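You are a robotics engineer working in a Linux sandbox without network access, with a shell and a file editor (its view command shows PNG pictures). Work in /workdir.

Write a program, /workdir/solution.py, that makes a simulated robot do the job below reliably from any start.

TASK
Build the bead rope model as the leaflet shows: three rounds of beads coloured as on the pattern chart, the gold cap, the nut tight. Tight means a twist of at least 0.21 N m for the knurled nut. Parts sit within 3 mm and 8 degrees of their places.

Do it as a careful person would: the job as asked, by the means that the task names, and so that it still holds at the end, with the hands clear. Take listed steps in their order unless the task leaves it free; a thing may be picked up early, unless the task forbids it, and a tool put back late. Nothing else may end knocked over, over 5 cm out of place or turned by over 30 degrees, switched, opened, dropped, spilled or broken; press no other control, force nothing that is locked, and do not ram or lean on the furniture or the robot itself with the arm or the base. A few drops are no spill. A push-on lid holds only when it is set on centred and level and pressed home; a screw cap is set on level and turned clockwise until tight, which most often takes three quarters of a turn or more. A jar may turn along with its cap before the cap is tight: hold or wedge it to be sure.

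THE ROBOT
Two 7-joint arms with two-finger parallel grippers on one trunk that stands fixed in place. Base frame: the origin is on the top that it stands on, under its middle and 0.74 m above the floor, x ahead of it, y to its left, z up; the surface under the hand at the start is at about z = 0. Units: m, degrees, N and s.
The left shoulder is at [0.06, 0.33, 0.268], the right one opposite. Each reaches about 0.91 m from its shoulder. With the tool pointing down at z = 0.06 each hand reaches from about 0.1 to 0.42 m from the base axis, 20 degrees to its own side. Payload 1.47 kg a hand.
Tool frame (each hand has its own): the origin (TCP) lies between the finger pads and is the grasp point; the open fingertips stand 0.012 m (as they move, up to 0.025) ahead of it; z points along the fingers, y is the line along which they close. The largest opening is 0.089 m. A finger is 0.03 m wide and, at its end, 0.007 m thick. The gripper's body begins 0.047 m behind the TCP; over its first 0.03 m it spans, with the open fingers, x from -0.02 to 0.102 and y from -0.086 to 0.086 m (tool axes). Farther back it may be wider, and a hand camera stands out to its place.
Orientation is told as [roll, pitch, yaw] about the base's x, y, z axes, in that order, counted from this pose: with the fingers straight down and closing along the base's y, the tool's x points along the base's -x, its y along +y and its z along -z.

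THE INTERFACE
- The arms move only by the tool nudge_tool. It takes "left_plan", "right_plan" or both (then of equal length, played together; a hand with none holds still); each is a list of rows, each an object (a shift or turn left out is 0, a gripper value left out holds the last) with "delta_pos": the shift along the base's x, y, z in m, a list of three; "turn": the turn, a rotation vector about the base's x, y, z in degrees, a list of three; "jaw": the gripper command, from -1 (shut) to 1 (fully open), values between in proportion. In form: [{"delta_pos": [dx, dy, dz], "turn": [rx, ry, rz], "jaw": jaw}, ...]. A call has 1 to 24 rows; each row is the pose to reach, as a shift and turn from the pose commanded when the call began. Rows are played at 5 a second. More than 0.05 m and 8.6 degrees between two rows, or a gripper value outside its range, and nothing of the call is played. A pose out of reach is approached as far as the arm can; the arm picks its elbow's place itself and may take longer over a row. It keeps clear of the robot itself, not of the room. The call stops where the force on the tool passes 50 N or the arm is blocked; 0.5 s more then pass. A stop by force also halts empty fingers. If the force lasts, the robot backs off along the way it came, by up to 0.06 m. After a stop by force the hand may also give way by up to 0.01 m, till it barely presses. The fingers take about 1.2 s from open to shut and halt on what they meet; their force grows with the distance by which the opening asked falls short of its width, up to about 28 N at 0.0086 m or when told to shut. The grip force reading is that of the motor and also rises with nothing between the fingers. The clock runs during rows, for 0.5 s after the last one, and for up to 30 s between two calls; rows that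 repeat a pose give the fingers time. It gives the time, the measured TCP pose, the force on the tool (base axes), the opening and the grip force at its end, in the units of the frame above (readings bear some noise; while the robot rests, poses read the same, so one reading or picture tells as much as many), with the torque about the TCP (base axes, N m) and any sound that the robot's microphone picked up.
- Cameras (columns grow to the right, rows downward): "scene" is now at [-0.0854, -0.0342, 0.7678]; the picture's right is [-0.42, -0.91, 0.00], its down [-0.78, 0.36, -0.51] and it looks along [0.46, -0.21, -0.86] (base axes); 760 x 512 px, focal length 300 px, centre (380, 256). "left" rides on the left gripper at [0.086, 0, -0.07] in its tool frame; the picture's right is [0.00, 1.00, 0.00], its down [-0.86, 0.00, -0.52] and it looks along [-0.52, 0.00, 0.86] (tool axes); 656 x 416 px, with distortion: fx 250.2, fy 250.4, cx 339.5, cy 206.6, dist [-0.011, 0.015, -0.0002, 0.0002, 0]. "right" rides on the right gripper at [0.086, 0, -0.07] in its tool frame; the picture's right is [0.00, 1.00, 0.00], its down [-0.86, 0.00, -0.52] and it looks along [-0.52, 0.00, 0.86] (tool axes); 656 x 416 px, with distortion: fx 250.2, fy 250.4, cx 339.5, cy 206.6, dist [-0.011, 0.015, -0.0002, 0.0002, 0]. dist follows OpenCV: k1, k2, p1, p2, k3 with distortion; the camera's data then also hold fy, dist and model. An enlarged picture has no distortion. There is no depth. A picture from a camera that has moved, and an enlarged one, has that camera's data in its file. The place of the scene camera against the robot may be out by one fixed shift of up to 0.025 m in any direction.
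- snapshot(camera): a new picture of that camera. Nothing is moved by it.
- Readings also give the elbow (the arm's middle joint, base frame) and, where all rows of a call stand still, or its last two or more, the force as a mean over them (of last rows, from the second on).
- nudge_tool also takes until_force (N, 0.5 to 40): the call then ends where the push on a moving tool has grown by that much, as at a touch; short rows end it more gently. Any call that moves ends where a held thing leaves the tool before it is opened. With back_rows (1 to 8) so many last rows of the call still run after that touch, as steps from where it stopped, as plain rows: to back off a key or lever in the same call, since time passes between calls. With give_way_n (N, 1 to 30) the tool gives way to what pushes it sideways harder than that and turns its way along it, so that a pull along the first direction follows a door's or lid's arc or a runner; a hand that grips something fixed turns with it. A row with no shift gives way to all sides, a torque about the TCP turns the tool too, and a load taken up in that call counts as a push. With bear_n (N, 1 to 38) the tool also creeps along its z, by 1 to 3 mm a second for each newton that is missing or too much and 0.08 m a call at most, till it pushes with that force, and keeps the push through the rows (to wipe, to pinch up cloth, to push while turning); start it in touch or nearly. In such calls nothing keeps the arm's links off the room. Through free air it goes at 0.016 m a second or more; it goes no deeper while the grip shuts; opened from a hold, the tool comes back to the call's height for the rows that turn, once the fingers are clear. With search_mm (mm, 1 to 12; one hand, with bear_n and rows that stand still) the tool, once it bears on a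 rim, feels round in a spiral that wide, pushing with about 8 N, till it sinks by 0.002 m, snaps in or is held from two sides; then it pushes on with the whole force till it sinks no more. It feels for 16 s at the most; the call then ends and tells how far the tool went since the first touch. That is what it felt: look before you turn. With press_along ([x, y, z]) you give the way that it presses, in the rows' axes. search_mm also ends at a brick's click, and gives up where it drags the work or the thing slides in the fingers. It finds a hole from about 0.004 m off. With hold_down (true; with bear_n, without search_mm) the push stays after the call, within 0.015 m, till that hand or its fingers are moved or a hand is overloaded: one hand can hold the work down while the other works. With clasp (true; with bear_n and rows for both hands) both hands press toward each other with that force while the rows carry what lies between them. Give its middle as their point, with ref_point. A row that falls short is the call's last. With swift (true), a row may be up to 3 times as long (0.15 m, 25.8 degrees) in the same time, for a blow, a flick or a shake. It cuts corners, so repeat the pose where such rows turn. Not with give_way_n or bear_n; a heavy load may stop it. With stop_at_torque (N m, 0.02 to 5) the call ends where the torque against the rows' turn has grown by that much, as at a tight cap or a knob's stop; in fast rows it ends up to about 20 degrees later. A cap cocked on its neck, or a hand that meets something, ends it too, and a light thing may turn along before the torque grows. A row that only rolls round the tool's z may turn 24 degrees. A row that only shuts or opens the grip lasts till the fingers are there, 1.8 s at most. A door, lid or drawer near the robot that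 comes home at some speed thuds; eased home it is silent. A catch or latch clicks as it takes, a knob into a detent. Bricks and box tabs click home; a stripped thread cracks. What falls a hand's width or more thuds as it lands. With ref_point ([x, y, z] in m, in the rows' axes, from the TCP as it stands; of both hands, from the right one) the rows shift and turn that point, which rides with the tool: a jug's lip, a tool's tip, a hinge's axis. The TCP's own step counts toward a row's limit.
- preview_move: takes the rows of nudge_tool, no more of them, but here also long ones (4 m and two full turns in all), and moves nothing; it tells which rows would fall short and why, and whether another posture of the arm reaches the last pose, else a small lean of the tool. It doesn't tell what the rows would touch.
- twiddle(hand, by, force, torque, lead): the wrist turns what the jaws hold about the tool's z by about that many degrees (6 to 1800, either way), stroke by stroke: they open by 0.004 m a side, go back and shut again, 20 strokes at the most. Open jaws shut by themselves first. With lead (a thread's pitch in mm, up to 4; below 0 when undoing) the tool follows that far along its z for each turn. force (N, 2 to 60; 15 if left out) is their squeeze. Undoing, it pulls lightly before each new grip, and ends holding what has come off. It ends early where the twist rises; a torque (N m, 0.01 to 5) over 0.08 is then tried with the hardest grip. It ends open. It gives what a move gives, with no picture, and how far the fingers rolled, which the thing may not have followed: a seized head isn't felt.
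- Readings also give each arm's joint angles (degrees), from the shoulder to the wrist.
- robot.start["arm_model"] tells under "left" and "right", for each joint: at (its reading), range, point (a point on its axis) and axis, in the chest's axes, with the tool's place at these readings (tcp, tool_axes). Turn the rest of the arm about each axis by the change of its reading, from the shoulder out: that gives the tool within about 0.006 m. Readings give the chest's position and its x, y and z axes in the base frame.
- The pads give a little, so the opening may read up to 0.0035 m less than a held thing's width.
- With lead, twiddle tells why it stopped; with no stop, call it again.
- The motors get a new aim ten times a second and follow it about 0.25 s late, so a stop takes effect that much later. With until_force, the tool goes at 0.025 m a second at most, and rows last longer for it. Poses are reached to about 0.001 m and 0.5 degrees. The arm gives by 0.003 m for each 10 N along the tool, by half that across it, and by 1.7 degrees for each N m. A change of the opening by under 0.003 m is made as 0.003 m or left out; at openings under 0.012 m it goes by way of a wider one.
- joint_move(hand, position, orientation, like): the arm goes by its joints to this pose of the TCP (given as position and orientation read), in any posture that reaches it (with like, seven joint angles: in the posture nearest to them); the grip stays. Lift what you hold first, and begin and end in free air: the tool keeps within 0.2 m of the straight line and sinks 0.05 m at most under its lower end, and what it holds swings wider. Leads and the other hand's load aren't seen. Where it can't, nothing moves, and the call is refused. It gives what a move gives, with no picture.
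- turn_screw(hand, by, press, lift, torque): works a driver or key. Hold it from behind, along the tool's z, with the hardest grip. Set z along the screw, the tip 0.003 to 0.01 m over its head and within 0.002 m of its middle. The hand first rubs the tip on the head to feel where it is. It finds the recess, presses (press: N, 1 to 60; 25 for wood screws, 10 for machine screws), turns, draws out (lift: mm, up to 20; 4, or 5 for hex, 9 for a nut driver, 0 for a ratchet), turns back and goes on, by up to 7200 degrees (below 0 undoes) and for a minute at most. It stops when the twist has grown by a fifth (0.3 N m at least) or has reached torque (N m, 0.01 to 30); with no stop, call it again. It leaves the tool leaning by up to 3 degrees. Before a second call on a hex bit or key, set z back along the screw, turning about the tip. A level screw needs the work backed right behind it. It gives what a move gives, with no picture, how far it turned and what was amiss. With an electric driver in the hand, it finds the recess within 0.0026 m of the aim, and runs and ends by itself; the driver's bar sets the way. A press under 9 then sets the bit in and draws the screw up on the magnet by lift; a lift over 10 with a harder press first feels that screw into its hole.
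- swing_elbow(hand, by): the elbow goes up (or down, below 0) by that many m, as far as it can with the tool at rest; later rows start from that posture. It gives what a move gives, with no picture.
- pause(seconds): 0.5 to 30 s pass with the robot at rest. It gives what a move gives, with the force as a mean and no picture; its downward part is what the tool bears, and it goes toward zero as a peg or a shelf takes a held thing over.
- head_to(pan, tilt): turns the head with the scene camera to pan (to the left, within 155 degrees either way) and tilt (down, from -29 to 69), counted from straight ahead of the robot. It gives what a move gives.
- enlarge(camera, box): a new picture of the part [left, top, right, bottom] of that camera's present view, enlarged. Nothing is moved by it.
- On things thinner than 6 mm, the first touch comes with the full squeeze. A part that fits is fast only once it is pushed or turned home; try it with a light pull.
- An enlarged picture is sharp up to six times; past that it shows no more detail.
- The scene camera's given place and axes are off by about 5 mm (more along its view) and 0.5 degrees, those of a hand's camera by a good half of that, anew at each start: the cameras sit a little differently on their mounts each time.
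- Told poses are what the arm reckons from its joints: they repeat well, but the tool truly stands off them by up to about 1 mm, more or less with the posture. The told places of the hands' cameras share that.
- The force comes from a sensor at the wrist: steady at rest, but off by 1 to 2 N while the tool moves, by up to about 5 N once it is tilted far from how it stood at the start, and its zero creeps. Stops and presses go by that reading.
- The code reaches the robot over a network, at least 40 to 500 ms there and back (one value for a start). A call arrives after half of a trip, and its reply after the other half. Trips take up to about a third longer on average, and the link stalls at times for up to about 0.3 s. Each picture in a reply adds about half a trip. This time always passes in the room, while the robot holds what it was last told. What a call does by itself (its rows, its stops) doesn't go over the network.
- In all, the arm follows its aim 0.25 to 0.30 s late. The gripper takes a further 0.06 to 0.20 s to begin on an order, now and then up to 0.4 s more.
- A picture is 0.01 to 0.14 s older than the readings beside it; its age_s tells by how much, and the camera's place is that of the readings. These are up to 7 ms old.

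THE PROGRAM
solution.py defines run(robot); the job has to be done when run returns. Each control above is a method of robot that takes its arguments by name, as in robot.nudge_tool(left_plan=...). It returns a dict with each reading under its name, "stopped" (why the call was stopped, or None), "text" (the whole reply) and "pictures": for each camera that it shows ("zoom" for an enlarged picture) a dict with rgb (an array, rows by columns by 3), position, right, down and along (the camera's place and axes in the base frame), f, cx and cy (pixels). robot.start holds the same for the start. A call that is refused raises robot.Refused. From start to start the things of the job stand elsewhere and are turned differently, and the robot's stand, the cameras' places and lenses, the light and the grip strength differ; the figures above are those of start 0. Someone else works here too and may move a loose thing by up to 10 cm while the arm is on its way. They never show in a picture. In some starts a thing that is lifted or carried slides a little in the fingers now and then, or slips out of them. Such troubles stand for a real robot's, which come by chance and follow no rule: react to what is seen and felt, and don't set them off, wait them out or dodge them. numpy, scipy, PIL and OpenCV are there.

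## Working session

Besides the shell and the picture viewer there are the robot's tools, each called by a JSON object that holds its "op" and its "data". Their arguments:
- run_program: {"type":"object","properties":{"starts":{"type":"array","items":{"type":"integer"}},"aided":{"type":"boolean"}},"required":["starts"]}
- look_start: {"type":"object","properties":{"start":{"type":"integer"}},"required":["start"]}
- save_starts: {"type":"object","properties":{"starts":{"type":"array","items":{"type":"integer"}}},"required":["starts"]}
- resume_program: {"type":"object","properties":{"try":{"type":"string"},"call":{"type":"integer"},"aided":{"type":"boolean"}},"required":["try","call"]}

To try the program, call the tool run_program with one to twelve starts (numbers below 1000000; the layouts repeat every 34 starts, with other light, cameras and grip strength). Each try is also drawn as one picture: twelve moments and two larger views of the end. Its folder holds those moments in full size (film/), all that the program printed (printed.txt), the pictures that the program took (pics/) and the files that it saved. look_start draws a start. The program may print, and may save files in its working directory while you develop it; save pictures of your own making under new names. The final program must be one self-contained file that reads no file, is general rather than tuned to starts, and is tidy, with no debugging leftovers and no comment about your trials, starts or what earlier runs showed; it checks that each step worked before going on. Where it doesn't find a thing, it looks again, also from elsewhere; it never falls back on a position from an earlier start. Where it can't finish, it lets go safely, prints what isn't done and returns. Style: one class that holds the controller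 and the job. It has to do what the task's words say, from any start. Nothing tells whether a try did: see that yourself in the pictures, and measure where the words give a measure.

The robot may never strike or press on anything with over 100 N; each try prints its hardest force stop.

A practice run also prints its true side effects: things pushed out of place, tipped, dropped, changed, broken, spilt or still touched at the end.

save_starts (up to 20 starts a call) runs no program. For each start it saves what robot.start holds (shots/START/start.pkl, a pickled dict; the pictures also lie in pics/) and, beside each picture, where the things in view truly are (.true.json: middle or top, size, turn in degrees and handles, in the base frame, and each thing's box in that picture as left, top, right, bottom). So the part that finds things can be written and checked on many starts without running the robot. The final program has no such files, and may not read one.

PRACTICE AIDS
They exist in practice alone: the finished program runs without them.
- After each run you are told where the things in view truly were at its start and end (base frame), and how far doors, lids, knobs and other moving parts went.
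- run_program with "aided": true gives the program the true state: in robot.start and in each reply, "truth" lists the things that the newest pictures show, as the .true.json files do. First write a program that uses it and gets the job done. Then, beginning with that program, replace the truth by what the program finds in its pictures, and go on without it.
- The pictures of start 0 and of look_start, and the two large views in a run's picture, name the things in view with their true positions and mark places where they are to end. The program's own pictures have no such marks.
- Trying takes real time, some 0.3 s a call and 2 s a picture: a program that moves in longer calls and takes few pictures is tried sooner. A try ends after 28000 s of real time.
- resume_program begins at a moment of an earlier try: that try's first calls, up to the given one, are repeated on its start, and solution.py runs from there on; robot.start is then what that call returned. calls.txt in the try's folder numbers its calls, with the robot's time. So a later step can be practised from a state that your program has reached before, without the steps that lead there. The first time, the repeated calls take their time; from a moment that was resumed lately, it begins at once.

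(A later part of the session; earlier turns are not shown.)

```bash
cd /workdir; cat parts/25_fit.py
```

```text
    # ------------------------------------------------------------------ fitting shapes to edges

    def outline(self, view, points, place, count=90, mount=None):
        """Evenly spread points on a convex solid's outline, in its own frame, with their outward normals in the picture."""
        pixels = self.project(view, place(points), mount)
        hull = cv2.convexHull(np.float32(pixels), returnPoints=False)[:, 0]
        following = np.roll(hull, -1)
        sides = pixels[following] - pixels[hull]
        lengths = np.linalg.norm(sides, axis=1) + 1e-9
        ends = np.cumsum(lengths)
        along = (np.arange(count) + 0.5) / count * ends[-1]
        k = np.searchsorted(ends, along)
        share = ((ends[k] - along) / lengths[k])[:, None]
        normals = sides[k, ::-1] * [1, -1] / lengths[k, None]
        normals *= np.sign(((pixels[hull[k]] - pixels[hull].mean(0)) * normals).sum(1, keepdims=True))
        return points[hull[k]] * share + points[following[k]] * (1 - share), normals

    def edges(self, image, pixels, normals, reach, half=None, length=2.0):
        """Shift along each normal to the clearest edge, and its strength.

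        A one-channel image must fall outwards; with half, a pair of edges that far to either side is sought.
        """
        extra = 1.0 if half is None else np.ceil(half.max()) + 1.0
        steps = np.arange(-np.ceil(reach) - extra, np.ceil(reach) + extra + 0.01, 0.5)
        beside = np.linspace(-length, length, 5)[:, None] * (normals[:, ::-1] * [1, -1])[:, None, None]
        profile = self.sample(image, pixels[:, None, None] + steps[:, None, None] * normals[:, None, None] + beside).mean(2)
        slope = np.zeros_like(profile)
        slope[:, 2:-2] = profile[:, :-4] - profile[:, 4:] + profile[:, 1:-3] - profile[:, 3:-1]
        slope = np.linalg.norm(slope, axis=2) if slope.ndim == 3 else np.maximum(slope, 0)
        if half is not None:
            slope = np.array([np.sqrt(np.interp(steps - h, steps, s) * np.interp(steps + h, steps, s))
                              for s, h in zip(slope, half)])
        weighted = slope * np.where(np.abs(steps) <= reach, 1 - 0.3 * (steps / reach) ** 2, 0)
        k, rows = weighted.argmax(1).clip(1, len(steps) - 2), np.arange(len(pixels))
        before, peak, after = (slope[rows, k + d] for d in (-1, 0, 1))
        fine = np.clip(0.5 * (before - after) / np.minimum(before - 2 * peak + after, -1e-9), -1, 1)
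        return steps[k] + 0.5 * fine, peak * ((peak >= before) & (peak >= after))

    def trace(self, view, image, points, normals, place, reach, mask, mount=None, half=None, least=0.03):
        """Matches model points with edges of the picture."""
        pixels = self.project(view, place(points), mount)
        keep = self.unmasked(view, pixels, mask)
        if not keep.any():
            return []
        points, normals, pixels = points[keep], normals[keep], pixels[keep]
        shift, strength = self.edges(image, pixels, normals, reach, None if half is None else half[keep],
                                     2.0 if half is None else 4.0)
        return [SimpleNamespace(view=view, points=points, normals=normals, targets=pixels + shift[:, None] * normals,
                                strength=strength, weights=np.clip(strength / least - 1, 0, 2) / 2)]

    def fit(self, start, doubt, pose_of, traces_of, reaches):
        """Moves a model's parameters till its edges lie on the picture's; gives them and the share of edges that agree."""
        def misses(values, traces):
            place, mount = pose_of(values)
            return np.concatenate([((self.project(t.view, place(t.points), mount) - t.targets) * t.normals).sum(1)
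                                   for t in traces])

        start, doubt = np.asarray(start, float), np.asarray(doubt, float)
        values = start.copy()
        for reach in reaches:
            traces = traces_of(values, reach)
            if not traces:
                return values, 0.0
            weights = np.concatenate([t.weights for t in traces])
            for _ in range(4):
                miss = misses(values, traces)
                slopes = np.array([misses(values + step, traces) - miss for step in np.diag(doubt * 1e-3)]).T * 1e3
                trust = weights / (1 + (miss / (0.3 * reach)) ** 2)
                values = values - doubt * np.linalg.solve((slopes.T * trust) @ slopes + np.eye(len(values)),
                                                          (slopes.T * trust) @ miss + (values - start) / doubt)
        return values, float(np.mean((np.abs(misses(values, traces)) < 1.5) & (weights > 0)))

    @staticmethod
    def placing(origin, turn):
        """The map from a part's own frame to the base frame; turn is a rotation vector in degrees."""
        axes = Rotation.from_rotvec(turn, degrees=True).as_matrix()
        return lambda points: origin + points @ axes.T

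    def stand_traces(self, view, place, reach, mount=None, rim=True, pins=True):
        """The edges of the stand's wooden disc and of its pins, as far as beads, pins and fingers leave them free."""
        feet, tops = np.vstack([PIN_RING * self.unit(np.arange(6) * 60.0), np.zeros(3)]), [PIN_TOP] * 6 + [ROD_TOP]
        columns = [(foot, 0.0045, top + 0.002) for foot, top in zip(place(feet), tops)]
        for foot, count in zip(place(feet), self.filled):
            top = STAND_FLOOR + count * BEAD.height
            columns += [(foot, BEAD.radius + 0.001, top - 0.003), (foot, BEAD.radius - 0.003, top + 0.001)][:2 * count]
        eye, mask = self.camera(view, mount)[0], view.fingers.copy()
        if self.held is not None:
            self.paint(view, mask, self.held_points(view.tool, 0.002))
        if self.capped:
            self.paint(view, mask, place(self.solid(CAP.shape + CAP.rings, 24) + CAP_SEAT * UP), 0.003)

        def free(points):
            rays = place(points) - eye
            clear = np.ones(len(points), bool)
            for foot, radius, top in columns:
                nearest = rays[:, :2] @ (foot - eye)[:2] / ((rays[:, :2] ** 2).sum(1) + 1e-9)
                entry = (top - eye[2]) / rays[:, 2]
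                passing = eye + np.minimum(np.maximum(nearest, entry), 1)[:, None] * rays
                own = (np.linalg.norm((rays + eye - foot)[:, :2], axis=1) < 1e-4) & (radius < 0.01)
                clear &= (entry > 1) | (np.linalg.norm((passing - foot)[:, :2], axis=1) > radius) | own
            return clear

        traces = []
        if rim:
            points, normals = self.outline(view, self.solid(STAND_SHAPE, 90), place, 120, mount)
            keep = free(points)
            red, blue = view.rgb[..., 0], view.rgb[..., 2]
            image = view.rgb if reach < 3 else cv2.GaussianBlur(np.minimum((red - blue) / (red + blue + 0.03), 0.3), (0, 0), 1)
            traces += self.trace(view, image, points[keep], normals[keep], place, reach, mask, mount)
        if pins:
            points = np.array([foot + UP * z for foot, top in zip(feet, tops) for z in np.arange(top - 0.003, 0.045, -0.004)])
            points = points[free(points)]
            if len(points):
                along = self.project(view, place(points + 0.001 * UP), mount) - self.project(view, place(points), mount)
                normals = along[:, ::-1] * [1, -1] / (np.linalg.norm(along, axis=1, keepdims=True) + 1e-9)
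                half = np.where(points[:, :2].any(1), PIN_RADIUS, ROD_RADIUS) * self.scale(view, place(points))
                traces += self.trace(view, view.rgb, points, normals, place, min(reach, 5), mask, mount, half)
        return traces

    def fit_stand(self, view, guess, turned=True):
        """The stand's [x, y, heading] in one close view, from a guess that is good to about 1 cm, or None.

        Unless it may have been turned, the guess's heading counts for more than a few glimpses of pins.
        """
        def pose_of(values):
            return self.placing(values[[0, 1, 3]], UP * values[2]), None

        def rim(values, reach):
            return self.stand_traces(view, pose_of(values)[0], reach, pins=False)

        def whole(values, reach):
            return self.stand_traces(view, pose_of(values)[0], reach)

        def match(heading):
            place = self.placing(values[[0, 1, 3]], UP * heading)
            strengths = [t.strength for t in self.stand_traces(view, place, 1.5, rim=False)]
            return np.mean(np.minimum(strengths, 0.3)) if strengths else 0

        wide = 0.012 * self.scale(view, np.append(guess[:2], 0.02))
        lift = 0.0002 if self.calibrated else 0.005
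        values, _ = self.fit(np.append(guess, 0), [0.02, 0.02, 1, lift], pose_of, rim, (wide, wide / 2, 5, 3))
        values[2] = max(guess[2] + np.arange(-30, 30, 1.5), key=match) if turned else guess[2]
        values, share = self.fit(values, [0.003, 0.003, 3 if turned else 0.3, lift], pose_of, whole, (4, 2.5, 2))
        return values[:3] if share > 0.5 else None

    def fit_mount(self, views, guesses):
        """The camera's shift and turn on its mount and the stand's pose, from views all round the stand, or None."""
        def pose_of(values):
            return self.placing(values[:3] * [1, 1, 0], UP * values[2]), values[3:]

        def traces_of(values, reach):
            place, mount = pose_of(values)
            return [t for view in views for t in self.stand_traces(view, place, reach, mount, pins=reach < 6)]

        headings = np.array([guess[2] for guess in guesses])
        heading = headings[0] + np.median((headings - headings[0] + 30) % 60 - 30)
        start = np.concatenate([np.mean(guesses, 0)[:2], [heading], self.mount["right"]])
        values, share = self.fit(start, [0.01, 0.01, 5] + [0.003] * 3 + [0.006] * 3, pose_of, traces_of, (24, 12, 6, 4, 3, 2, 2))
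        return (values[3:], values[:3]) if share > 0.6 else None

    def ring(self, view, radius, height, place, count=40):
        """Points on a circle about a part's axis, with their outward normals in the picture."""
        points = self.solid([(radius, height)], count)
        pixels = self.project(view, place(points))
        normals = (np.roll(pixels, -1, 0) - np.roll(pixels, 1, 0))[:, ::-1] * [1, -1]
        normals *= np.sign(((pixels - pixels.mean(0)) * normals).sum(1, keepdims=True))
        return points, normals / (np.linalg.norm(normals, axis=1, keepdims=True) + 1e-9)

    def fit_part(self, view, kind, middle, axis, moves, doubt, reaches=(10, 6, 3, 2), mask=None):
        """A part's middle and axis in the base frame, from a guess, with the share of its edges that agree.

        The moves are the directions in which it may be shifted (three) and the lines about which it may be turned (two).
        """
        part, upright = PARTS[kind], Rotation.align_vectors([axis], [UP])[0]
        shade, body = np.log(view.rgb + 0.05) / 3, self.solid(part.shape, 48)
        mask = view.fingers if mask is None else mask

        def pose_of(values):
            turn = Rotation.from_rotvec(values[3:] @ moves[3:], degrees=True) * upright
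            return self.placing(middle + values[:3] @ moves[:3] - turn.apply(part.middle * UP), turn.as_rotvec(degrees=True)), None

        def traces_of(values, reach):
            place = pose_of(values)[0]
            foot, top = place(np.array([0 * UP, part.height * UP]))
            faces = (self.camera(view)[0] - top) @ (top - foot) > 0.1 * part.height * np.linalg.norm(self.camera(view)[0] - top)
            lines = [self.outline(view, body, place, 50)] + [self.ring(view, *ring, place) for ring in part.rings if faces]
            return [t for line in lines for t in self.trace(view, shade, *line, place, reach, mask)]

        values, share = self.fit(np.zeros(5), doubt, pose_of, traces_of, reaches)
        found, above = pose_of(values)[0](np.array([part.middle * UP, (part.middle + 1) * UP]))
        support = sum(np.minimum(trace.strength / 0.2, 1).sum() - 0.2 * len(trace.points) for trace in traces_of(values, 1.5))
        return SimpleNamespace(kind=kind, middle=found, axis=above - found, share=share, support=support)

    def fit_held(self, view):
        """The held part's middle and axis in the tool frame, or None if the view doesn't show it."""
        place, axes = view.tool
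        kind, middle, axis = self.held.kind, self.held.middle, self.held.axis
        moves, doubt = np.vstack([axes.T, axes.T[:2]]), [0.003, 0.001, 0.003, 2, 10]
        guesses = [(middle, axis)]
        for _ in range(2):
            best = max((self.fit_part(view, kind, place + axes @ m, axes @ a, moves, doubt) for m, a in guesses),
                       key=lambda fit: fit.share)
            if best.share > 0.75:
                break
            guesses = [(middle + [x, 0, z], Rotation.from_euler("y", tilt, degrees=True).apply(axis))
                       for x in (-0.004, 0, 0.004) for z in np.arange(-0.008, 0.0081, 0.002) for tilt in (-15, 0, 15)]
        if best.share < 0.5:
            return None
        return SimpleNamespace(kind=kind, middle=(best.middle - place) @ axes, axis=best.axis @ axes, share=best.share)

    def fit_resting(self, view, thing):
        """A part on the desk, upright or else fallen over: its middle and axis, or None if the view doesn't show it."""
        def fallen(tilt, heading):
            axis = Rotation.from_euler("yz", [tilt, heading], degrees=True).apply(UP)
            moves = np.vstack([np.eye(3), UP, self.unit(heading + 90)])
            return self.fit_part(view, thing.kind, middle, axis, moves, [0.003, 0.003, 0.0002, 10, 5], (16, 10, 6, 3, 2))

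        part, moves = PARTS[thing.kind], np.eye(3)[[0, 1, 2, 0, 1]]
        middles = np.append(thing.place[:2], part.middle) + np.vstack([np.zeros(3), self.solid([(0.18 * part.radius, 0)], 6)])
        fit = max((self.fit_part(view, thing.kind, middle, UP, moves, [0.003, 0.003, 0.0003, 0.1, 0.1]) for middle in middles),
                  key=lambda other: other.share)
        if fit.share < 0.7 and thing.kind != "cap":
            middle = self.on_level(view, self.project(view, fit.middle), part.radius - 0.001)
            others = [fallen(tilt, heading) for tilt in (56, 90) for heading in np.arange(0, 360, 20.0)]
            fit = max([fit, *others], key=lambda other: other.support + 5 * (other is fit))
        return fit if fit.share > 0.45 else None
```

```bash
cd /workdir; cat parts/30_map.py
```

```text
    # ------------------------------------------------------------------ knowing where things are

    def still_needed(self, kind):
        """How many parts of this kind should lie on the desk."""
        if kind in COLOURS:
            count = sum(self.plan[level][pin] == kind for pin in range(6) for level in range(self.filled[pin], 3))
        else:
            count = not (self.capped if kind == "cap" else self.nut_on)
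        return count - (self.held is not None and self.held.kind == kind)

    def of_kind(self, kind):
        return [thing for thing in self.things if thing.kind == kind]

    def missing(self):
        """Of how many loose parts the place isn't known."""
        return sum(max(self.still_needed(kind) - len(self.of_kind(kind)), 0) for kind in PARTS)

    def sweep(self, lookout):
        """Pictures taken all round from above this place."""
        twists = np.linspace(25, 325, 6)[::1 if self.polar(self.pose())[3] < 175 else -1]
        poses = [np.array([*lookout, self.bearing(lookout) + twist, 0]) for twist in twists]
        opening = None if self.held else 0.089
        if self.boards:
            self.travel(poses[0])
        views = []
        for pose in poses:
            self.must(not self.go(pose, opening=opening), "the hand was stopped while looking round")
            views.append(self.look())
        return views

    def list_things(self, views):
        groups = self.agreed([blob for view in views for blob in self.detect(view)], 0.02)
        self.things = [thing for kind in PARTS
                       for thing in [g for g in groups if g.kind == kind and g.votes > 1][:self.still_needed(kind)]]
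        self.visited += [thing.place[:2] for thing in self.things]

    def look_round(self, views=()):
        """Looks for the stand and the loose parts from one place after another, till all are found."""
        views = list(views)
        if views:
            self.list_things(views)
        for lookout in [LOOKOUTS[0], (*self.stand[:2], TRAVEL_HEIGHTS[2]), *LOOKOUTS[1:]]:
            if self.missing() or not views:
                views += self.sweep(lookout)
                self.follow_stand(views[-6:])
                self.list_things(views)
        self.not_found = self.missing()

    def follow_stand(self, views):
        """Takes up the stand's new place if these pictures show that it was moved."""
        place = self.spot_stand(views)
        if place is not None and np.linalg.norm(place - self.stand[:2]) > 0.02:
            self.stand[:2], self.stand_sure = place, False

    def notice(self):
        """Takes a picture and brings the places of the things near the hand up to date."""
        def near(thing, reach):
            return np.linalg.norm(thing.place[:2] - view.tool[0][:2]) < reach

        def gone(thing):
            pixels = self.project(view, thing.place + self.solid([(0.7 * PARTS[thing.kind].radius, 0)], 12))
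            return (near(thing, 0.12) and self.unmasked(view, pixels, blind, 10).all()
                    and self.sample(np.float32(masks[thing.kind][-1]), pixels).mean() < 0.3)

        view = self.look()
        if view.tool[0][2] > ROD_TOP:
            self.follow_stand([view])
        sightings = [seen for seen in self.detect(view) if near(seen, 0.2)]
        blind, masks, kept = self.blind_mask(view), self.masks(view), []
        self.paint(view, blind, self.stand_points())
        for thing in self.things:
            same = [seen for seen in sightings if seen.kind == thing.kind and np.linalg.norm(seen.place - thing.place) < 0.02]
            if same:
                thing.place = same[0].place
                sightings = [seen for seen in sightings if seen is not same[0]]
            if same or not gone(thing):
                kept.append(thing)
        self.things = kept
        for seen in sightings:
            if seen.kind in COLOURS or len(self.of_kind(seen.kind)) < self.still_needed(seen.kind):
                self.things.append(seen)

    def forget(self, thing):
        self.things = [other for other in self.things if other is not thing]

    def stand_points(self):
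        return self.pin_foot(None) + self.solid([(STAND_RADIUS + 0.01, 0.015), (PIN_RING, PIN_TOP), (0.005, ROD_TOP)], 16)

    def above_stand(self, twist):
        """Goes above the stand, follows it if it was moved, and gives a close picture of it."""
        for _ in range(6):
            self.travel(np.array([*self.stand[:2], VIEW_HEIGHT, self.bearing(self.stand) + twist, 0]))
            place = self.spot_stand([self.look()])
            if place is None:
                self.follow_stand(self.sweep(LOOKOUTS[0]))
                continue
            shift = np.linalg.norm(place - self.stand[:2])
            if shift > 0.009 or not self.stand_sure:
                self.stand[:2], self.stand_sure = place, False
            if shift < 0.015:
                return self.look_closely(self.stand_points())
        raise RuntimeError("the stand wasn't found")

    def track_stand(self, view):
        """Refines the stand's pose in a close view; tells whether the stand is still where it was."""
        stand = self.fit_stand(view, self.stand, turned=False)
        unmoved = stand is not None and np.linalg.norm(stand[:2] - self.stand[:2]) < 0.003
        self.stand, self.stand_sure = stand if unmoved else self.stand, self.stand_sure and unmoved
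        return unmoved

    def colour_share(self, view, kind, middle):
        """The share of the upper side of an upright part at this place that shows the part's colour."""
        radius, top = PARTS[kind].radius, PARTS[kind].shape[-1][1] - PARTS[kind].middle
        hsv = self.sample(view.hsv, self.project(view, middle + self.solid([(0.55 * radius, top), (0.8 * radius, top - 0.005)], 16)))
        if kind == "nut":
            return np.mean(~self.tinted(hsv, "yellow") & (hsv[:, 2] < 0.6 * np.percentile(view.hsv[..., 2], 75)))
        return np.mean(self.tinted(hsv, "yellow" if kind == "cap" else kind))

    def measure_stand(self):
        """Finds the stand anew, from two sides that agree; the beads on it tell which pin is which."""
        def match(heading):
            self.stand = np.append(pose[:2], heading)
            return sum(self.colour_share(view, self.plan[count - 1][pin], self.bead_seat(pin, count - 1))
                       for pin, count in enumerate(self.filled) if count)

        before, poses, twist = self.stand.copy(), [], self.polar(self.pose())[3]
        for twist in sorted(np.arange(45, 330, 55), key=lambda other: abs(other - twist)):
            view = self.above_stand(twist)
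            pose = self.fit_stand(view, np.append(self.stand[:2], before[2]))
            if pose is None:
                continue
            pose[2] = max(pose[2] + np.arange(-180, 180, 60), key=lambda other: match(other) - abs(other - before[2]) / 600)
            self.stand = pose.copy()
            for other in poses:
                if (np.abs(pose - other) < [0.002, 0.002, 2.5 if min(self.filled) < 3 else 360]).all():
                    pose = (pose + other) / 2
                    self.stand, self.stand_sure = before if (np.abs(pose - before) < [0.001, 0.001, 1]).all() else pose, True
                    self.things = [thing for thing in self.things if np.linalg.norm(thing.place[:2] - pose[:2]) > STAND_RADIUS]
                    return
            poses.append(pose)
        raise RuntimeError("the stand couldn't be measured")

    def calibrate(self):
        """Measures how the camera sits on the hand, and the stand's pose, from four sides of the stand."""
        for attempt in range(4):
            views, guesses = [], []
            for twist in (np.arange(40, 311, 90) - 5 * attempt)[::1 if self.polar(self.pose())[3] < 175 else -1]:
                views.append(self.above_stand(twist))
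                guesses.append(self.fit_stand(views[-1], self.stand))
            if all(guess is not None for guess in guesses) and np.ptp(guesses, axis=0)[:2].max() < 0.025:
                result = self.fit_mount(views, guesses)
                if result is not None:
                    (self.mount["right"], self.stand), self.calibrated, self.stand_sure = result, True, True
                    return
        raise RuntimeError("the stand couldn't be measured")

    def study_chart(self, views):
        """Reads the chart from close in front of it."""
        dots = self.board_points(self.boards["chart"], CHART_DOTS.reshape(-1, 2))
        close = []
        for distance, side in ((0.15, 0), (0.18, -0.08), (0.2, 0.08)):
            place = (self.boards["chart"] * [1, 1, 0] + 0.39 * UP - distance * self.unit(self.boards["chart"][2] + 90)
                     + side * self.unit(self.boards["chart"][2]))
            poses = np.array([self.drawn_in(np.array([*place, self.bearing(place) + twist, 0])) for twist in TWISTS])
            sights = [self.view_from((pose[:3], self.axes_of(pose)), self.width()) for pose in poses]
            hidden = [(~self.unmasked(sight, self.project(sight, dots), sight.fingers, 15)).sum()
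                      + np.linalg.norm(self.project(sight, dots) - sight.centre, axis=1).mean() / sight.f for sight in sights]
            self.travel(poses[np.argmin(hidden)])
            close.append(self.look_closely(self.board_corners("chart")[:4]))
            pose = self.find_board("chart", views + close)
            self.boards["chart"] = self.boards["chart"] if pose is None else pose
            self.plan = self.read_chart(close)
            if self.plan is not None:
                return
        raise RuntimeError("the chart couldn't be read")

    def survey(self):
        """Finds the boards, the stand and the parts, and reads the chart."""
        self.must(not self.go(LEFT_PARKED, hand="left"), "the left hand was stopped on its way aside")
        views, place, self.stand = [], None, None
        lookouts, self.lookouts = self.lookouts, self.lookouts[1:] + self.lookouts[:1]
        for lookout in lookouts:
            views += self.sweep(lookout)
            boards = {name: self.find_board(name, views) for name in BOARDS}
            if all(pose is not None for pose in boards.values()):
                self.boards = boards
                place = self.spot_stand(views)
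            if place is not None:
                break
        self.must(place is not None, "the leaflet, the chart or the stand wasn't found")
        self.stand = np.append(place, 0)
        self.calibrate()
        pose = self.find_board("leaflet", views)
        self.boards["leaflet"] = self.boards["leaflet"] if pose is None else pose
        self.study_chart(views)
        self.stand[2] -= 60 * np.round((self.stand[2] - self.boards["chart"][2]) / 60)
        self.look_round(views)
```

```bash
cd /workdir; cat parts/40_job.py
```

```text
    # ------------------------------------------------------------------ taking a part

    @staticmethod
    def must(condition, trouble):
        if not condition:
            raise RuntimeError(trouble)

    def has_lost(self):
        return self.held is not None and self.width() < GRIP_OPENING + 0.004

    def move(self, *ways, **options):
        """A move that has to end where it was sent, with whatever the hand holds."""
        stopped = self.go(*ways, **options)
        self.must(not self.has_lost(), "a part slipped out of the fingers")
        self.must(not stopped, f"the hand was stopped on its way: {stopped}")
        miss = self.pose() - ways[-1]
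        self.must(np.linalg.norm(miss[:3]) < 0.008 and np.abs((miss[3:] + 180) % 360 - 180).max() < 5, "the arm fell short")

    def follow(self, ways, **options):
        """Goes along a route, with the elbow set right at each of its raised poses."""
        self.must(ways is not None, "no free way was found")
        for way in ways:
            self.move(way, **options)
            self.right_posture()
            self.must(self.state["right_joint angles"][5] > 0, "the wrist has flipped over")

    def travel(self, goal):
        self.follow(self.route(goal, self.width()))
        self.move(goal)

    @staticmethod
    def lies(thing):
        return abs(thing.axis[2]) < 0.8

    def grip_poses(self, thing, offset, pitch):
        """The poses at this pitch that have a part between the fingertips, offset along the tool's x.

        For a part on its side, those of pitch 0 give way to the grips in which it can be stood up.
        """
        part, yaws = PARTS[thing.kind], self.bearing(thing.place) + TWISTS
        height, depth = part.radius if self.lies(thing) else part.middle, part.depth
        if pitch:
            offset, depth = -0.005 * np.sign(pitch), 0.005
        elif self.lies(thing):
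            either_end = thing.kind in COLOURS and thing.axis[2] < 0.3
            yaws = np.degrees(np.arctan2(thing.axis[1], thing.axis[0])) + np.array([0, 180] if either_end else [180])
            offset, depth, pitch = -0.007, 0.005, -15
        poses = np.zeros((len(yaws), 5))
        poses[:, 3], poses[:, 4] = yaws, pitch
        axes = self.axes_of(poses)
        poses[:, :3] = np.append(thing.place[:2], height) - axes @ [offset, 0, self.fingertip(part.width) - depth]
        return self.workable(poses)

    def plan_grip(self, things, offset, twist):
        """The one of these things that is easiest to take, with the grip's pose and the way there; None if there is none."""
        for pitches in ((0,), (-2, 2), (-10, 10), (-20, 20), (-30, 30), (40, 50)):
            options = []
            for thing in things:
                poses = np.vstack([self.grip_poses(thing, offset, pitch) for pitch in pitches])
                gaps = self.clearance(poses, PARTS[thing.kind].width + SPARE_OPENING, self.obstacles(but=thing))
                options += [(abs(self.polar(pose)[3] - twist) / 100 + 5 * np.linalg.norm(pose[:2] - self.stand[:2])
                             - 1000 * min(gap, 0.012), thing, pose) for pose, gap in zip(poses, gaps) if gap > 0.003]
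            tried = list(self.failed_grips)
            for _, thing, pose in sorted(options, key=lambda option: option[0]):
                if any((np.abs(pose - other) < [0.02, 0.02, 0.02, 25, 1]).all() for other in tried):
                    continue
                tried.append(pose)
                ways = self.route(pose + HOVER, PARTS[thing.kind].width + SPARE_OPENING)
                if ways is not None:
                    return thing, pose, ways
        return None

    def take(self, kind, offset, twist):
        """Tries once to pick up a part of this kind; a part that isn't as expected is only noted."""
        part = PARTS[kind]
        opening = part.width + SPARE_OPENING
        plan = self.plan_grip(self.of_kind(kind), offset, twist)
        if plan is None:
            self.failed_grips = []
            raise RuntimeError(f"no {kind} part was found within reach")
        thing, pose, ways = plan
        planned, axis = thing.place, thing.axis

        def unchanged():
            self.notice()
            return (self.stand_sure and any(other is thing for other in self.things)
                    and np.linalg.norm(thing.place - planned) < 0.004 + 0.3 * part.radius
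                    and self.clearance([pose], opening, self.obstacles(but=thing))[0] > 0)

        self.follow(ways, opening=opening)
        if not unchanged():
            return
        self.failed_grips.append(pose)
        if not self.in_reach([pose + HOVER, pose]):
            return
        self.move(pose + HOVER)
        if not unchanged():
            self.failed_grips.pop()
            return
        fit = self.fit_resting(self.look_closely(thing.place + self.solid([(part.radius + 0.025, 0)], 12)), thing)
        if fit is None:
            self.forget(thing)
            return
        thing.place, thing.axis = np.append(fit.middle[:2], BLOB_HEIGHT), fit.axis
        if (fit.axis @ axis if kind == "nut" else abs(fit.axis @ axis)) < 0.97:
            return
        pose = pose + np.append(thing.place - planned, [0, 0])
        self.move(pose + HOVER / 2)
        self.go(pose, step=0.004, until_force=6)
        if self.pose()[2] < pose[2] + 0.003:
            self.set_opening(GRIP_OPENING)
        if not (part.height if self.lies(thing) else part.width) - 0.004 < self.width() < part.width + 0.004:
            self.set_opening(opening)
            self.move(pose + HOVER)
            return
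        place, axes = self.tool()
        axis = fit.axis @ axes
        self.held = SimpleNamespace(kind=kind, middle=(fit.middle - place) @ axes * [1, 0, 1],
                                    axis=-axis if kind in COLOURS and 0.4 * axis[0] < axis[2] else axis)
        self.forget(thing)
        self.failed_grips = []
        self.move(pose + HOVER)

    # ------------------------------------------------------------------ a part in the hand

    def held_points(self, tool, margin):
        """Points round the held part, in the base frame."""
        part, (place, axes) = PARTS[self.held.kind], tool
        turn = Rotation.align_vectors([self.held.axis], [UP])[0]
        points = self.solid(part.shape + part.rings, 16) - part.middle * UP
        points *= 1 + margin / np.linalg.norm(points, axis=1, keepdims=True)
        return place + (self.held.middle + turn.apply(points)) @ axes.T

    @staticmethod
    def upright_pitch(held):
        return np.degrees(np.arctan2(held.axis[0], -held.axis[2]))

    def is_askew(self, held):
        """Tells whether a part sits too askew in the hand to be put on the stand."""
        return abs(self.upright_pitch(held)) > 13 or abs(held.axis[1]) > 0.1

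    def held_pose(self, held, foot, yaw, pitch=None):
        """The pose at this yaw that has the held part upright with its foot at this place."""
        pose = np.array([0, 0, 0, yaw, self.upright_pitch(held) if pitch is None else pitch])
        pose[:3] = foot + PARTS[held.kind].middle * UP - self.axes_of(pose) @ held.middle
        return pose

    def held_foot(self):
        place, axes = self.tool()
        return place + axes @ (self.held.middle - PARTS[self.held.kind].middle * self.held.axis)

    def let_go(self, spare):
        self.set_opening(self.width() + spare)
        self.held = None

    def plan_rest(self):
        """A pose that stands the held part on a free spot of the desk, or lays it there if the grip allows no more."""
        part, balls, pitch = PARTS[self.held.kind], self.obstacles(), self.upright_pitch(self.held)
        spots = self.pin_foot(None) + self.solid([(radius, 0) for radius in np.arange(0.13, 0.3, 0.02)], 40)
        sides = ConvexHull(self.visited + [self.stand[:2]]).equations
        spots = spots[(spots[:, :2] @ sides[:, :2].T + sides[:, 2]).max(1) < 0.02]
        room = (np.linalg.norm(spots[:, None] + BLOB_HEIGHT * UP - balls[:, :3], axis=2) - balls[:, 3]).min(1) - part.radius
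        spots = spots[np.argsort(np.abs(self.polar_radius(spots) - 0.45) / 10 - np.minimum(room, 0.05))[:12]]
        tilts = np.sign(pitch) * np.maximum(abs(pitch) - np.array([0, 7, 14, 21, 28]), 0)
        for tilt in [*tilts[(-32 < tilts) & (tilts < 65) & (abs(self.held.axis[1]) < 0.3)], 0]:
            poses = self.workable(np.array([self.held_pose(self.held, spot, self.bearing(spot) + twist, tilt)
                                            for spot in spots for twist in TWISTS[1::3]]))
            gaps = self.clearance(poses, part.width + SPARE_OPENING, balls, load=True)
            costs = np.abs([self.polar(pose)[3] - 180 for pose in poses]) / 1e5 - gaps
            for k in np.argsort(costs)[:8]:
                if gaps[k] > 0.005 and self.route(poses[k] + HOVER, self.width()) is not None:
                    return poses[k]
        raise RuntimeError("no free spot was found to put a part down")

    def put_down(self):
        """Puts the held part on the desk, to be gripped anew."""
        pose = self.plan_rest()
        self.travel(pose + HOVER)
        self.move(pose + HOVER / 2)
        self.go(pose - 0.1 * HOVER, step=0.003, until_force=3)
        place, axes = self.tool()
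        place = np.append((place + axes @ self.held.middle)[:2], BLOB_HEIGHT)
        self.things.append(SimpleNamespace(kind=self.held.kind, place=place, axis=UP))
        self.let_go(SPARE_OPENING)
        self.move(self.pose() + HOVER)

    # ------------------------------------------------------------------ putting a part on the stand

    def deepest(self, held, pin, yaw):
        """How low the foot of a held bead can go along its pin at this yaw, with the fingers clear of the other pins."""
        heights = np.arange(PIN_TOP + 0.005, PIN_TOP - 0.0201, -0.001)
        poses = self.held_pose(held, self.pin_foot(pin), yaw) + heights[:, None] * [0, 0, 1, 0, 0]
        gaps = self.clearance(poses, BEAD.width + 0.004, np.vstack([self.stand_balls(), self.room_balls()]))
        return heights[max(np.cumprod(gaps > 0.001).sum() - 1, 0)]

    def plan_seat(self, held, pin):
        """The yaw at which a bead can be lowered farthest along its pin."""
        inward = self.stand[2] + 60.0 * pin + 180
        yaws = inward + np.concatenate([np.arange(-30, 31, 5.0), np.arange(150, 211, 5.0)])
        yaws = self.workable(np.array([self.held_pose(held, self.pin_foot(pin), yaw) for yaw in yaws]))[:, 3]
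        self.must(len(yaws), "a pin is out of reach")
        return min(yaws, key=lambda yaw: max(self.deepest(held, pin, yaw), PIN_TOP - 0.015)
                   + 1e-5 * abs(yaw - inward) + 1e-4 * abs((yaw - inward + 90) % 180 - 90))

    def line_up(self, pin, yaw):
        """Brings the held part just over a pin, by eye; tells whether that worked."""
        top = ROD_TOP if pin is None else PIN_TOP
        self.travel(self.held_pose(self.held, self.pin_foot(pin) + (ROD_TOP + 0.025) * UP, yaw))
        for _ in range(5):
            view = self.look_closely(np.vstack([self.stand_points(), self.held_points(self.tool(), 0.008)]))
            self.must(not self.has_lost(), "a part slipped out of the fingers")
            held = self.fit_held(view)
            self.held = held or self.held
            if not self.track_stand(view):
                return False
            if held is None or self.is_askew(held):
                self.put_down()
                return False
            pose = self.held_pose(held, self.pin_foot(pin) + (top + 0.005) * UP, yaw)
            close = (np.abs(pose - self.pose())[:3] < [0.003, 0.003, 0.006]).all()
            if pose[2] < self.pose()[2] - 0.01:
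                self.move(self.raised(pose, self.pose()[2]))
                self.move(pose, step=0.005, until_force=6)
            self.settle(pose)
            if close:
                return True
        return False

    def lower(self, pin, yaw, height, force):
        """Lowers the held part along a pin till its foot is at this height or it is stopped; gives the height reached."""
        self.go(self.held_pose(self.held, self.pin_foot(pin) + height * UP, yaw), step=0.003, until_force=force)
        return self.held_foot()[2]

    def seen_at(self, kind, middle, view):
        """Tells whether a part of this kind shows in the view, upright with its middle at this place."""
        fit = self.fit_part(view, kind, middle, UP, np.eye(3)[[0, 1, 2, 0, 1]], [0.001, 0.001, 0.001, 2, 2], (6, 3, 2))
        return bool(fit.share > 0.4 and self.colour_share(view, kind, middle) > 0.55
                    and np.linalg.norm(fit.middle - middle) < 0.004 and fit.axis[2] > np.cos(np.radians(7)))

    def confirm(self, test):
        """Looks at the stand from above, from one side after another, till a view passes the test."""
        twist = self.polar(self.pose())[3]
        for turn in (0, 60, 120):
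            if turn or np.linalg.norm(self.pose()[:3] - np.append(self.stand[:2], VIEW_HEIGHT)) > 0.06:
                view = self.above_stand(twist + turn * np.sign(175 - twist))
            else:
                view = self.look_closely(self.stand_points())
            if self.track_stand(view) and test(view):
                return True
        return False

    def check_bead(self, pin):
        """Counts the next bead of a pin as put on if it shows there."""
        level = self.filled[pin]
        self.filled[pin] += self.confirm(lambda view: self.seen_at(self.plan[level][pin], self.bead_seat(pin, level), view))

    def check_cap(self):
        self.capped = True
        self.capped = self.confirm(lambda view: self.seen_at("cap", self.pin_foot(None) + (CAP_SEAT + CAP.middle) * UP, view))

    def check_nut(self):
        """Looks for the nut on the rod: on the cap if it was run down, else anywhere along the thread."""
        heights = NUT_SEAT + NUT.middle + np.array([0] if self.snug else [0.005, 0.001])
        self.nut_on = self.confirm(lambda view: any(self.seen_at("nut", self.pin_foot(None) + z * UP, view) for z in heights))
        self.snug = self.snug and self.nut_on

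    def thread_bead(self, pin):
        """Tries once to put the held bead on its pin."""
        yaw = self.plan_seat(self.held, pin)
        if not self.line_up(pin, yaw):
            return
        goal = min(self.deepest(self.held, pin, yaw), PIN_TOP - 0.006)
        entered = self.lower(pin, yaw, goal, 4) < PIN_TOP - 0.004
        if entered or self.has_lost():
            self.let_go(0.005)
        self.move(self.raised(self.pose(), 0.18), step=0.02)
        if self.held is None:
            self.check_bead(pin)
        else:
            self.stand_sure = False

    def put_cap(self):
        """Tries once to put the held cap on the centre rod."""
        yaw = self.bearing(self.stand) + 90
        if not self.line_up(None, yaw):
            return
        if self.lower(None, yaw, CAP_SEAT - 0.004, 4) < CAP_SEAT + 0.004 or self.has_lost():
            self.let_go(0.01)
        self.move(self.raised(self.pose(), VIEW_HEIGHT), step=0.02)
        if self.held is None:
            self.check_cap()

    # ------------------------------------------------------------------ the nut

    def turn_nut(self, degrees, rest):
        """Turns the gripped nut clockwise about the rod, pressing on it so that the stand keeps still; gives the torque felt.

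        The hand yields to sideways forces; rest is the reading from before the nut bore on anything.
        """
        rod = (self.pin_foot(None) - self.tool()[0]) * [1, 1, 0]
        shift = 0.00012 * np.subtract(self.state["right_wrist_force"], rest["right_wrist_force"]) * [1, 1, 0]
        rows = [{"turn": [0, 0, -angle], "delta_pos": shift.tolist()} for angle in range(5, degrees + 1, 5)]
        reply = self.order("nudge_tool", right_plan=rows, ref_point=rod.tolist(), bear_n=NUT_PRESS)
        self.must(not reply["stopped"], f"the hand was stopped while turning the nut: {reply['stopped']}")
        return reply["right_ft_torque"][2] - rest["right_ft_torque"][2]

    def leave_nut(self):
        self.set_opening(NUT.width + 0.012)
        self.move(self.raised(self.pose(), VIEW_HEIGHT), step=0.02)
        self.right_posture()
        self.check_nut()

    def put_nut(self):
        """Tries once to set the held nut on the rod and to start it on the thread."""
        yaw = self.bearing(self.stand) + 270
        if not self.line_up(None, yaw):
            return
        rest = dict(self.state)
        if self.lower(None, yaw, NUT_SEAT - 0.003, 4) < ROD_TOP - 0.0015 and not self.has_lost():
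            self.held, self.nut_on = None, True
            self.turn_nut(90, rest)
            self.leave_nut()
        else:
            self.move(self.raised(self.pose(), VIEW_HEIGHT), step=0.02)

    def grip_nut(self):
        """Grips the nut on the rod from above; gives the reading from just before."""
        self.travel(np.array([*self.stand[:2], VIEW_HEIGHT, self.bearing(self.stand) + NUT_TWIST, 0]))
        self.must(self.track_stand(self.look_closely(self.stand_points())), "the stand isn't where it was")
        pose = np.array([*self.stand[:2], NUT_GRIP, self.bearing(self.stand) + NUT_TWIST, 0])
        self.move(pose + HOVER / 2, opening=NUT.width + 0.01)
        self.move(pose, step=0.005, until_force=6)
        self.must(not self.settle(pose), "the hand was stopped at the nut")
        rest = self.order("pause", seconds=0.5)
        self.set_opening(GRIP_OPENING)
        self.must(abs(self.width() - NUT.width) < 0.004, "the nut isn't between the fingers")
        return rest

    def run_down_nut(self):
        """Spins the nut down the thread for some turns, or till it is snug."""
        self.grip_nut()
        self.snug = bool(self.order("twiddle", hand="right", by=1800, force=15, torque=0.07, lead=1)["stopped"])
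        self.leave_nut()

    def tighten_nut(self):
        """Turns the snug nut on in short steps, till it has borne an ample torque or the pads slide off."""
        rest, felt = self.grip_nut(), []
        while len(felt) < 12 and self.pose()[2] > NUT_GRIP - 0.005 and not self.nut_bore(AMPLE_TORQUE, 3):
            felt.append(self.turn_nut(25, rest))
            self.torques.append(felt[-1])
        self.leave_nut()

    def nut_bore(self, torque, times):
        return sum(felt >= torque for felt in self.torques) >= times

    def is_tight(self):
        """Tells whether the nut has borne an ample torque or, in many steps, at least a sufficient one."""
        return self.snug and (self.nut_bore(AMPLE_TORQUE, 3) or len(self.torques) >= 15 and self.nut_bore(TIGHT_TORQUE, 3))

    # ------------------------------------------------------------------ the job

    def fetch(self, kind, pin):
        """Tries once to pick up a part, with the grip that suits its place on the stand."""
        offset, twist = 0.0, 180.0
        if pin is not None:
            depth = self.fingertip(BEAD.width) - BEAD.depth
            yaw = self.plan_seat(SimpleNamespace(kind=kind, middle=np.array([-0.002, 0, depth]), axis=-UP), pin)
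            offset = 0.005 * np.sign(self.unit(yaw) @ (self.pin_foot(pin) - self.pin_foot(None)))
            twist = (yaw - self.bearing(self.stand)) % 360
        self.take(kind, offset, twist)

    def add(self, kind, pin, put_on, check):
        """Tries once to fetch a part and to put it on. One that is missing on the desk is also sought on the stand."""
        if self.held is None:
            if self.missing() > self.not_found or not self.of_kind(kind):
                self.look_round()
            needed = self.still_needed(kind)
            if len(self.of_kind(kind)) < needed:
                check()
            if self.still_needed(kind) == needed and self.stand_sure:
                self.fetch(kind, pin)
        if self.held is not None and self.is_askew(self.held):
            self.put_down()
        elif self.held is not None:
            put_on()

    def fasten_nut(self):
        """Takes the nut one stage farther."""
        if not self.nut_on:
            self.torques = []
            self.add("nut", None, self.put_nut, self.check_nut)
        elif not self.snug:
            self.run_down_nut()
        else:
            self.tighten_nut()

    def recover(self):
        """Gets the hand clear after a mishap and looks at what lies under it."""
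        if self.has_lost() or self.nut_on:
            self.let_go(0.03)
        self.go(self.raised(self.pose(), max(self.pose()[2], VIEW_HEIGHT)), step=0.02)
        if self.plan is not None:
            self.notice()
        if self.is_wound_up():
            self.unwind()

    def persist(self, step, done, tries=16):
        """Repeats a step, recovering from each mishap, till it is seen to be done; tells whether it is."""
        troubled = False
        for _ in range(tries):
            try:
                if troubled:
                    troubled = False
                    self.recover()
                if self.plan is not None and not self.stand_sure:
                    self.measure_stand()
                if not done():
                    step()
                if done():
                    return True
            except (RuntimeError, self.robot.Refused) as trouble:
                print(f"Trying again: {trouble}")
                troubled = True
        return False

    def build(self):
        """Takes the leaflet's steps in their order, up to the first that can't be done."""
        if not self.persist(self.survey, lambda: self.plan is not None, tries=3):
            return
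        for level, pin in product(range(3), (0, 2, 4, 1, 3, 5)):
            step = partial(self.add, self.plan[level][pin], pin, partial(self.thread_bead, pin), partial(self.check_bead, pin))
            if not self.persist(step, lambda: self.filled[pin] > level):
                return
        if self.persist(partial(self.add, "cap", None, self.put_cap, self.check_cap), lambda: self.capped):
            self.persist(self.fasten_nut, self.is_tight, tries=24)

    def finish(self):
        """Puts down what the hand may still hold, lifts it clear and tells what isn't done."""
        def lift_clear():
            self.recover()
            if self.held is not None:
                self.put_down()
            self.go(self.raised(self.pose(), max(self.pose()[2], TRAVEL_HEIGHTS[2])))

        self.stand_sure = True
        self.persist(lift_clear, lambda: self.held is None and self.pose()[2] > TRAVEL_HEIGHTS[1], tries=4)
        steps = {f"round {level + 1} of the beads": min(self.filled) > level for level in range(3)}
        steps.update({"the gold cap": self.capped, "the nut on the rod": self.nut_on, "the nut tight": self.is_tight()})
        missing = [name for name, done in steps.items() if not done]
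        print("Not done: " + ", ".join(missing) if missing else "The bead rope model is built and its nut is tight.")


def run(robot):
    job = BeadRope(robot)
    job.build()
    job.finish()
```

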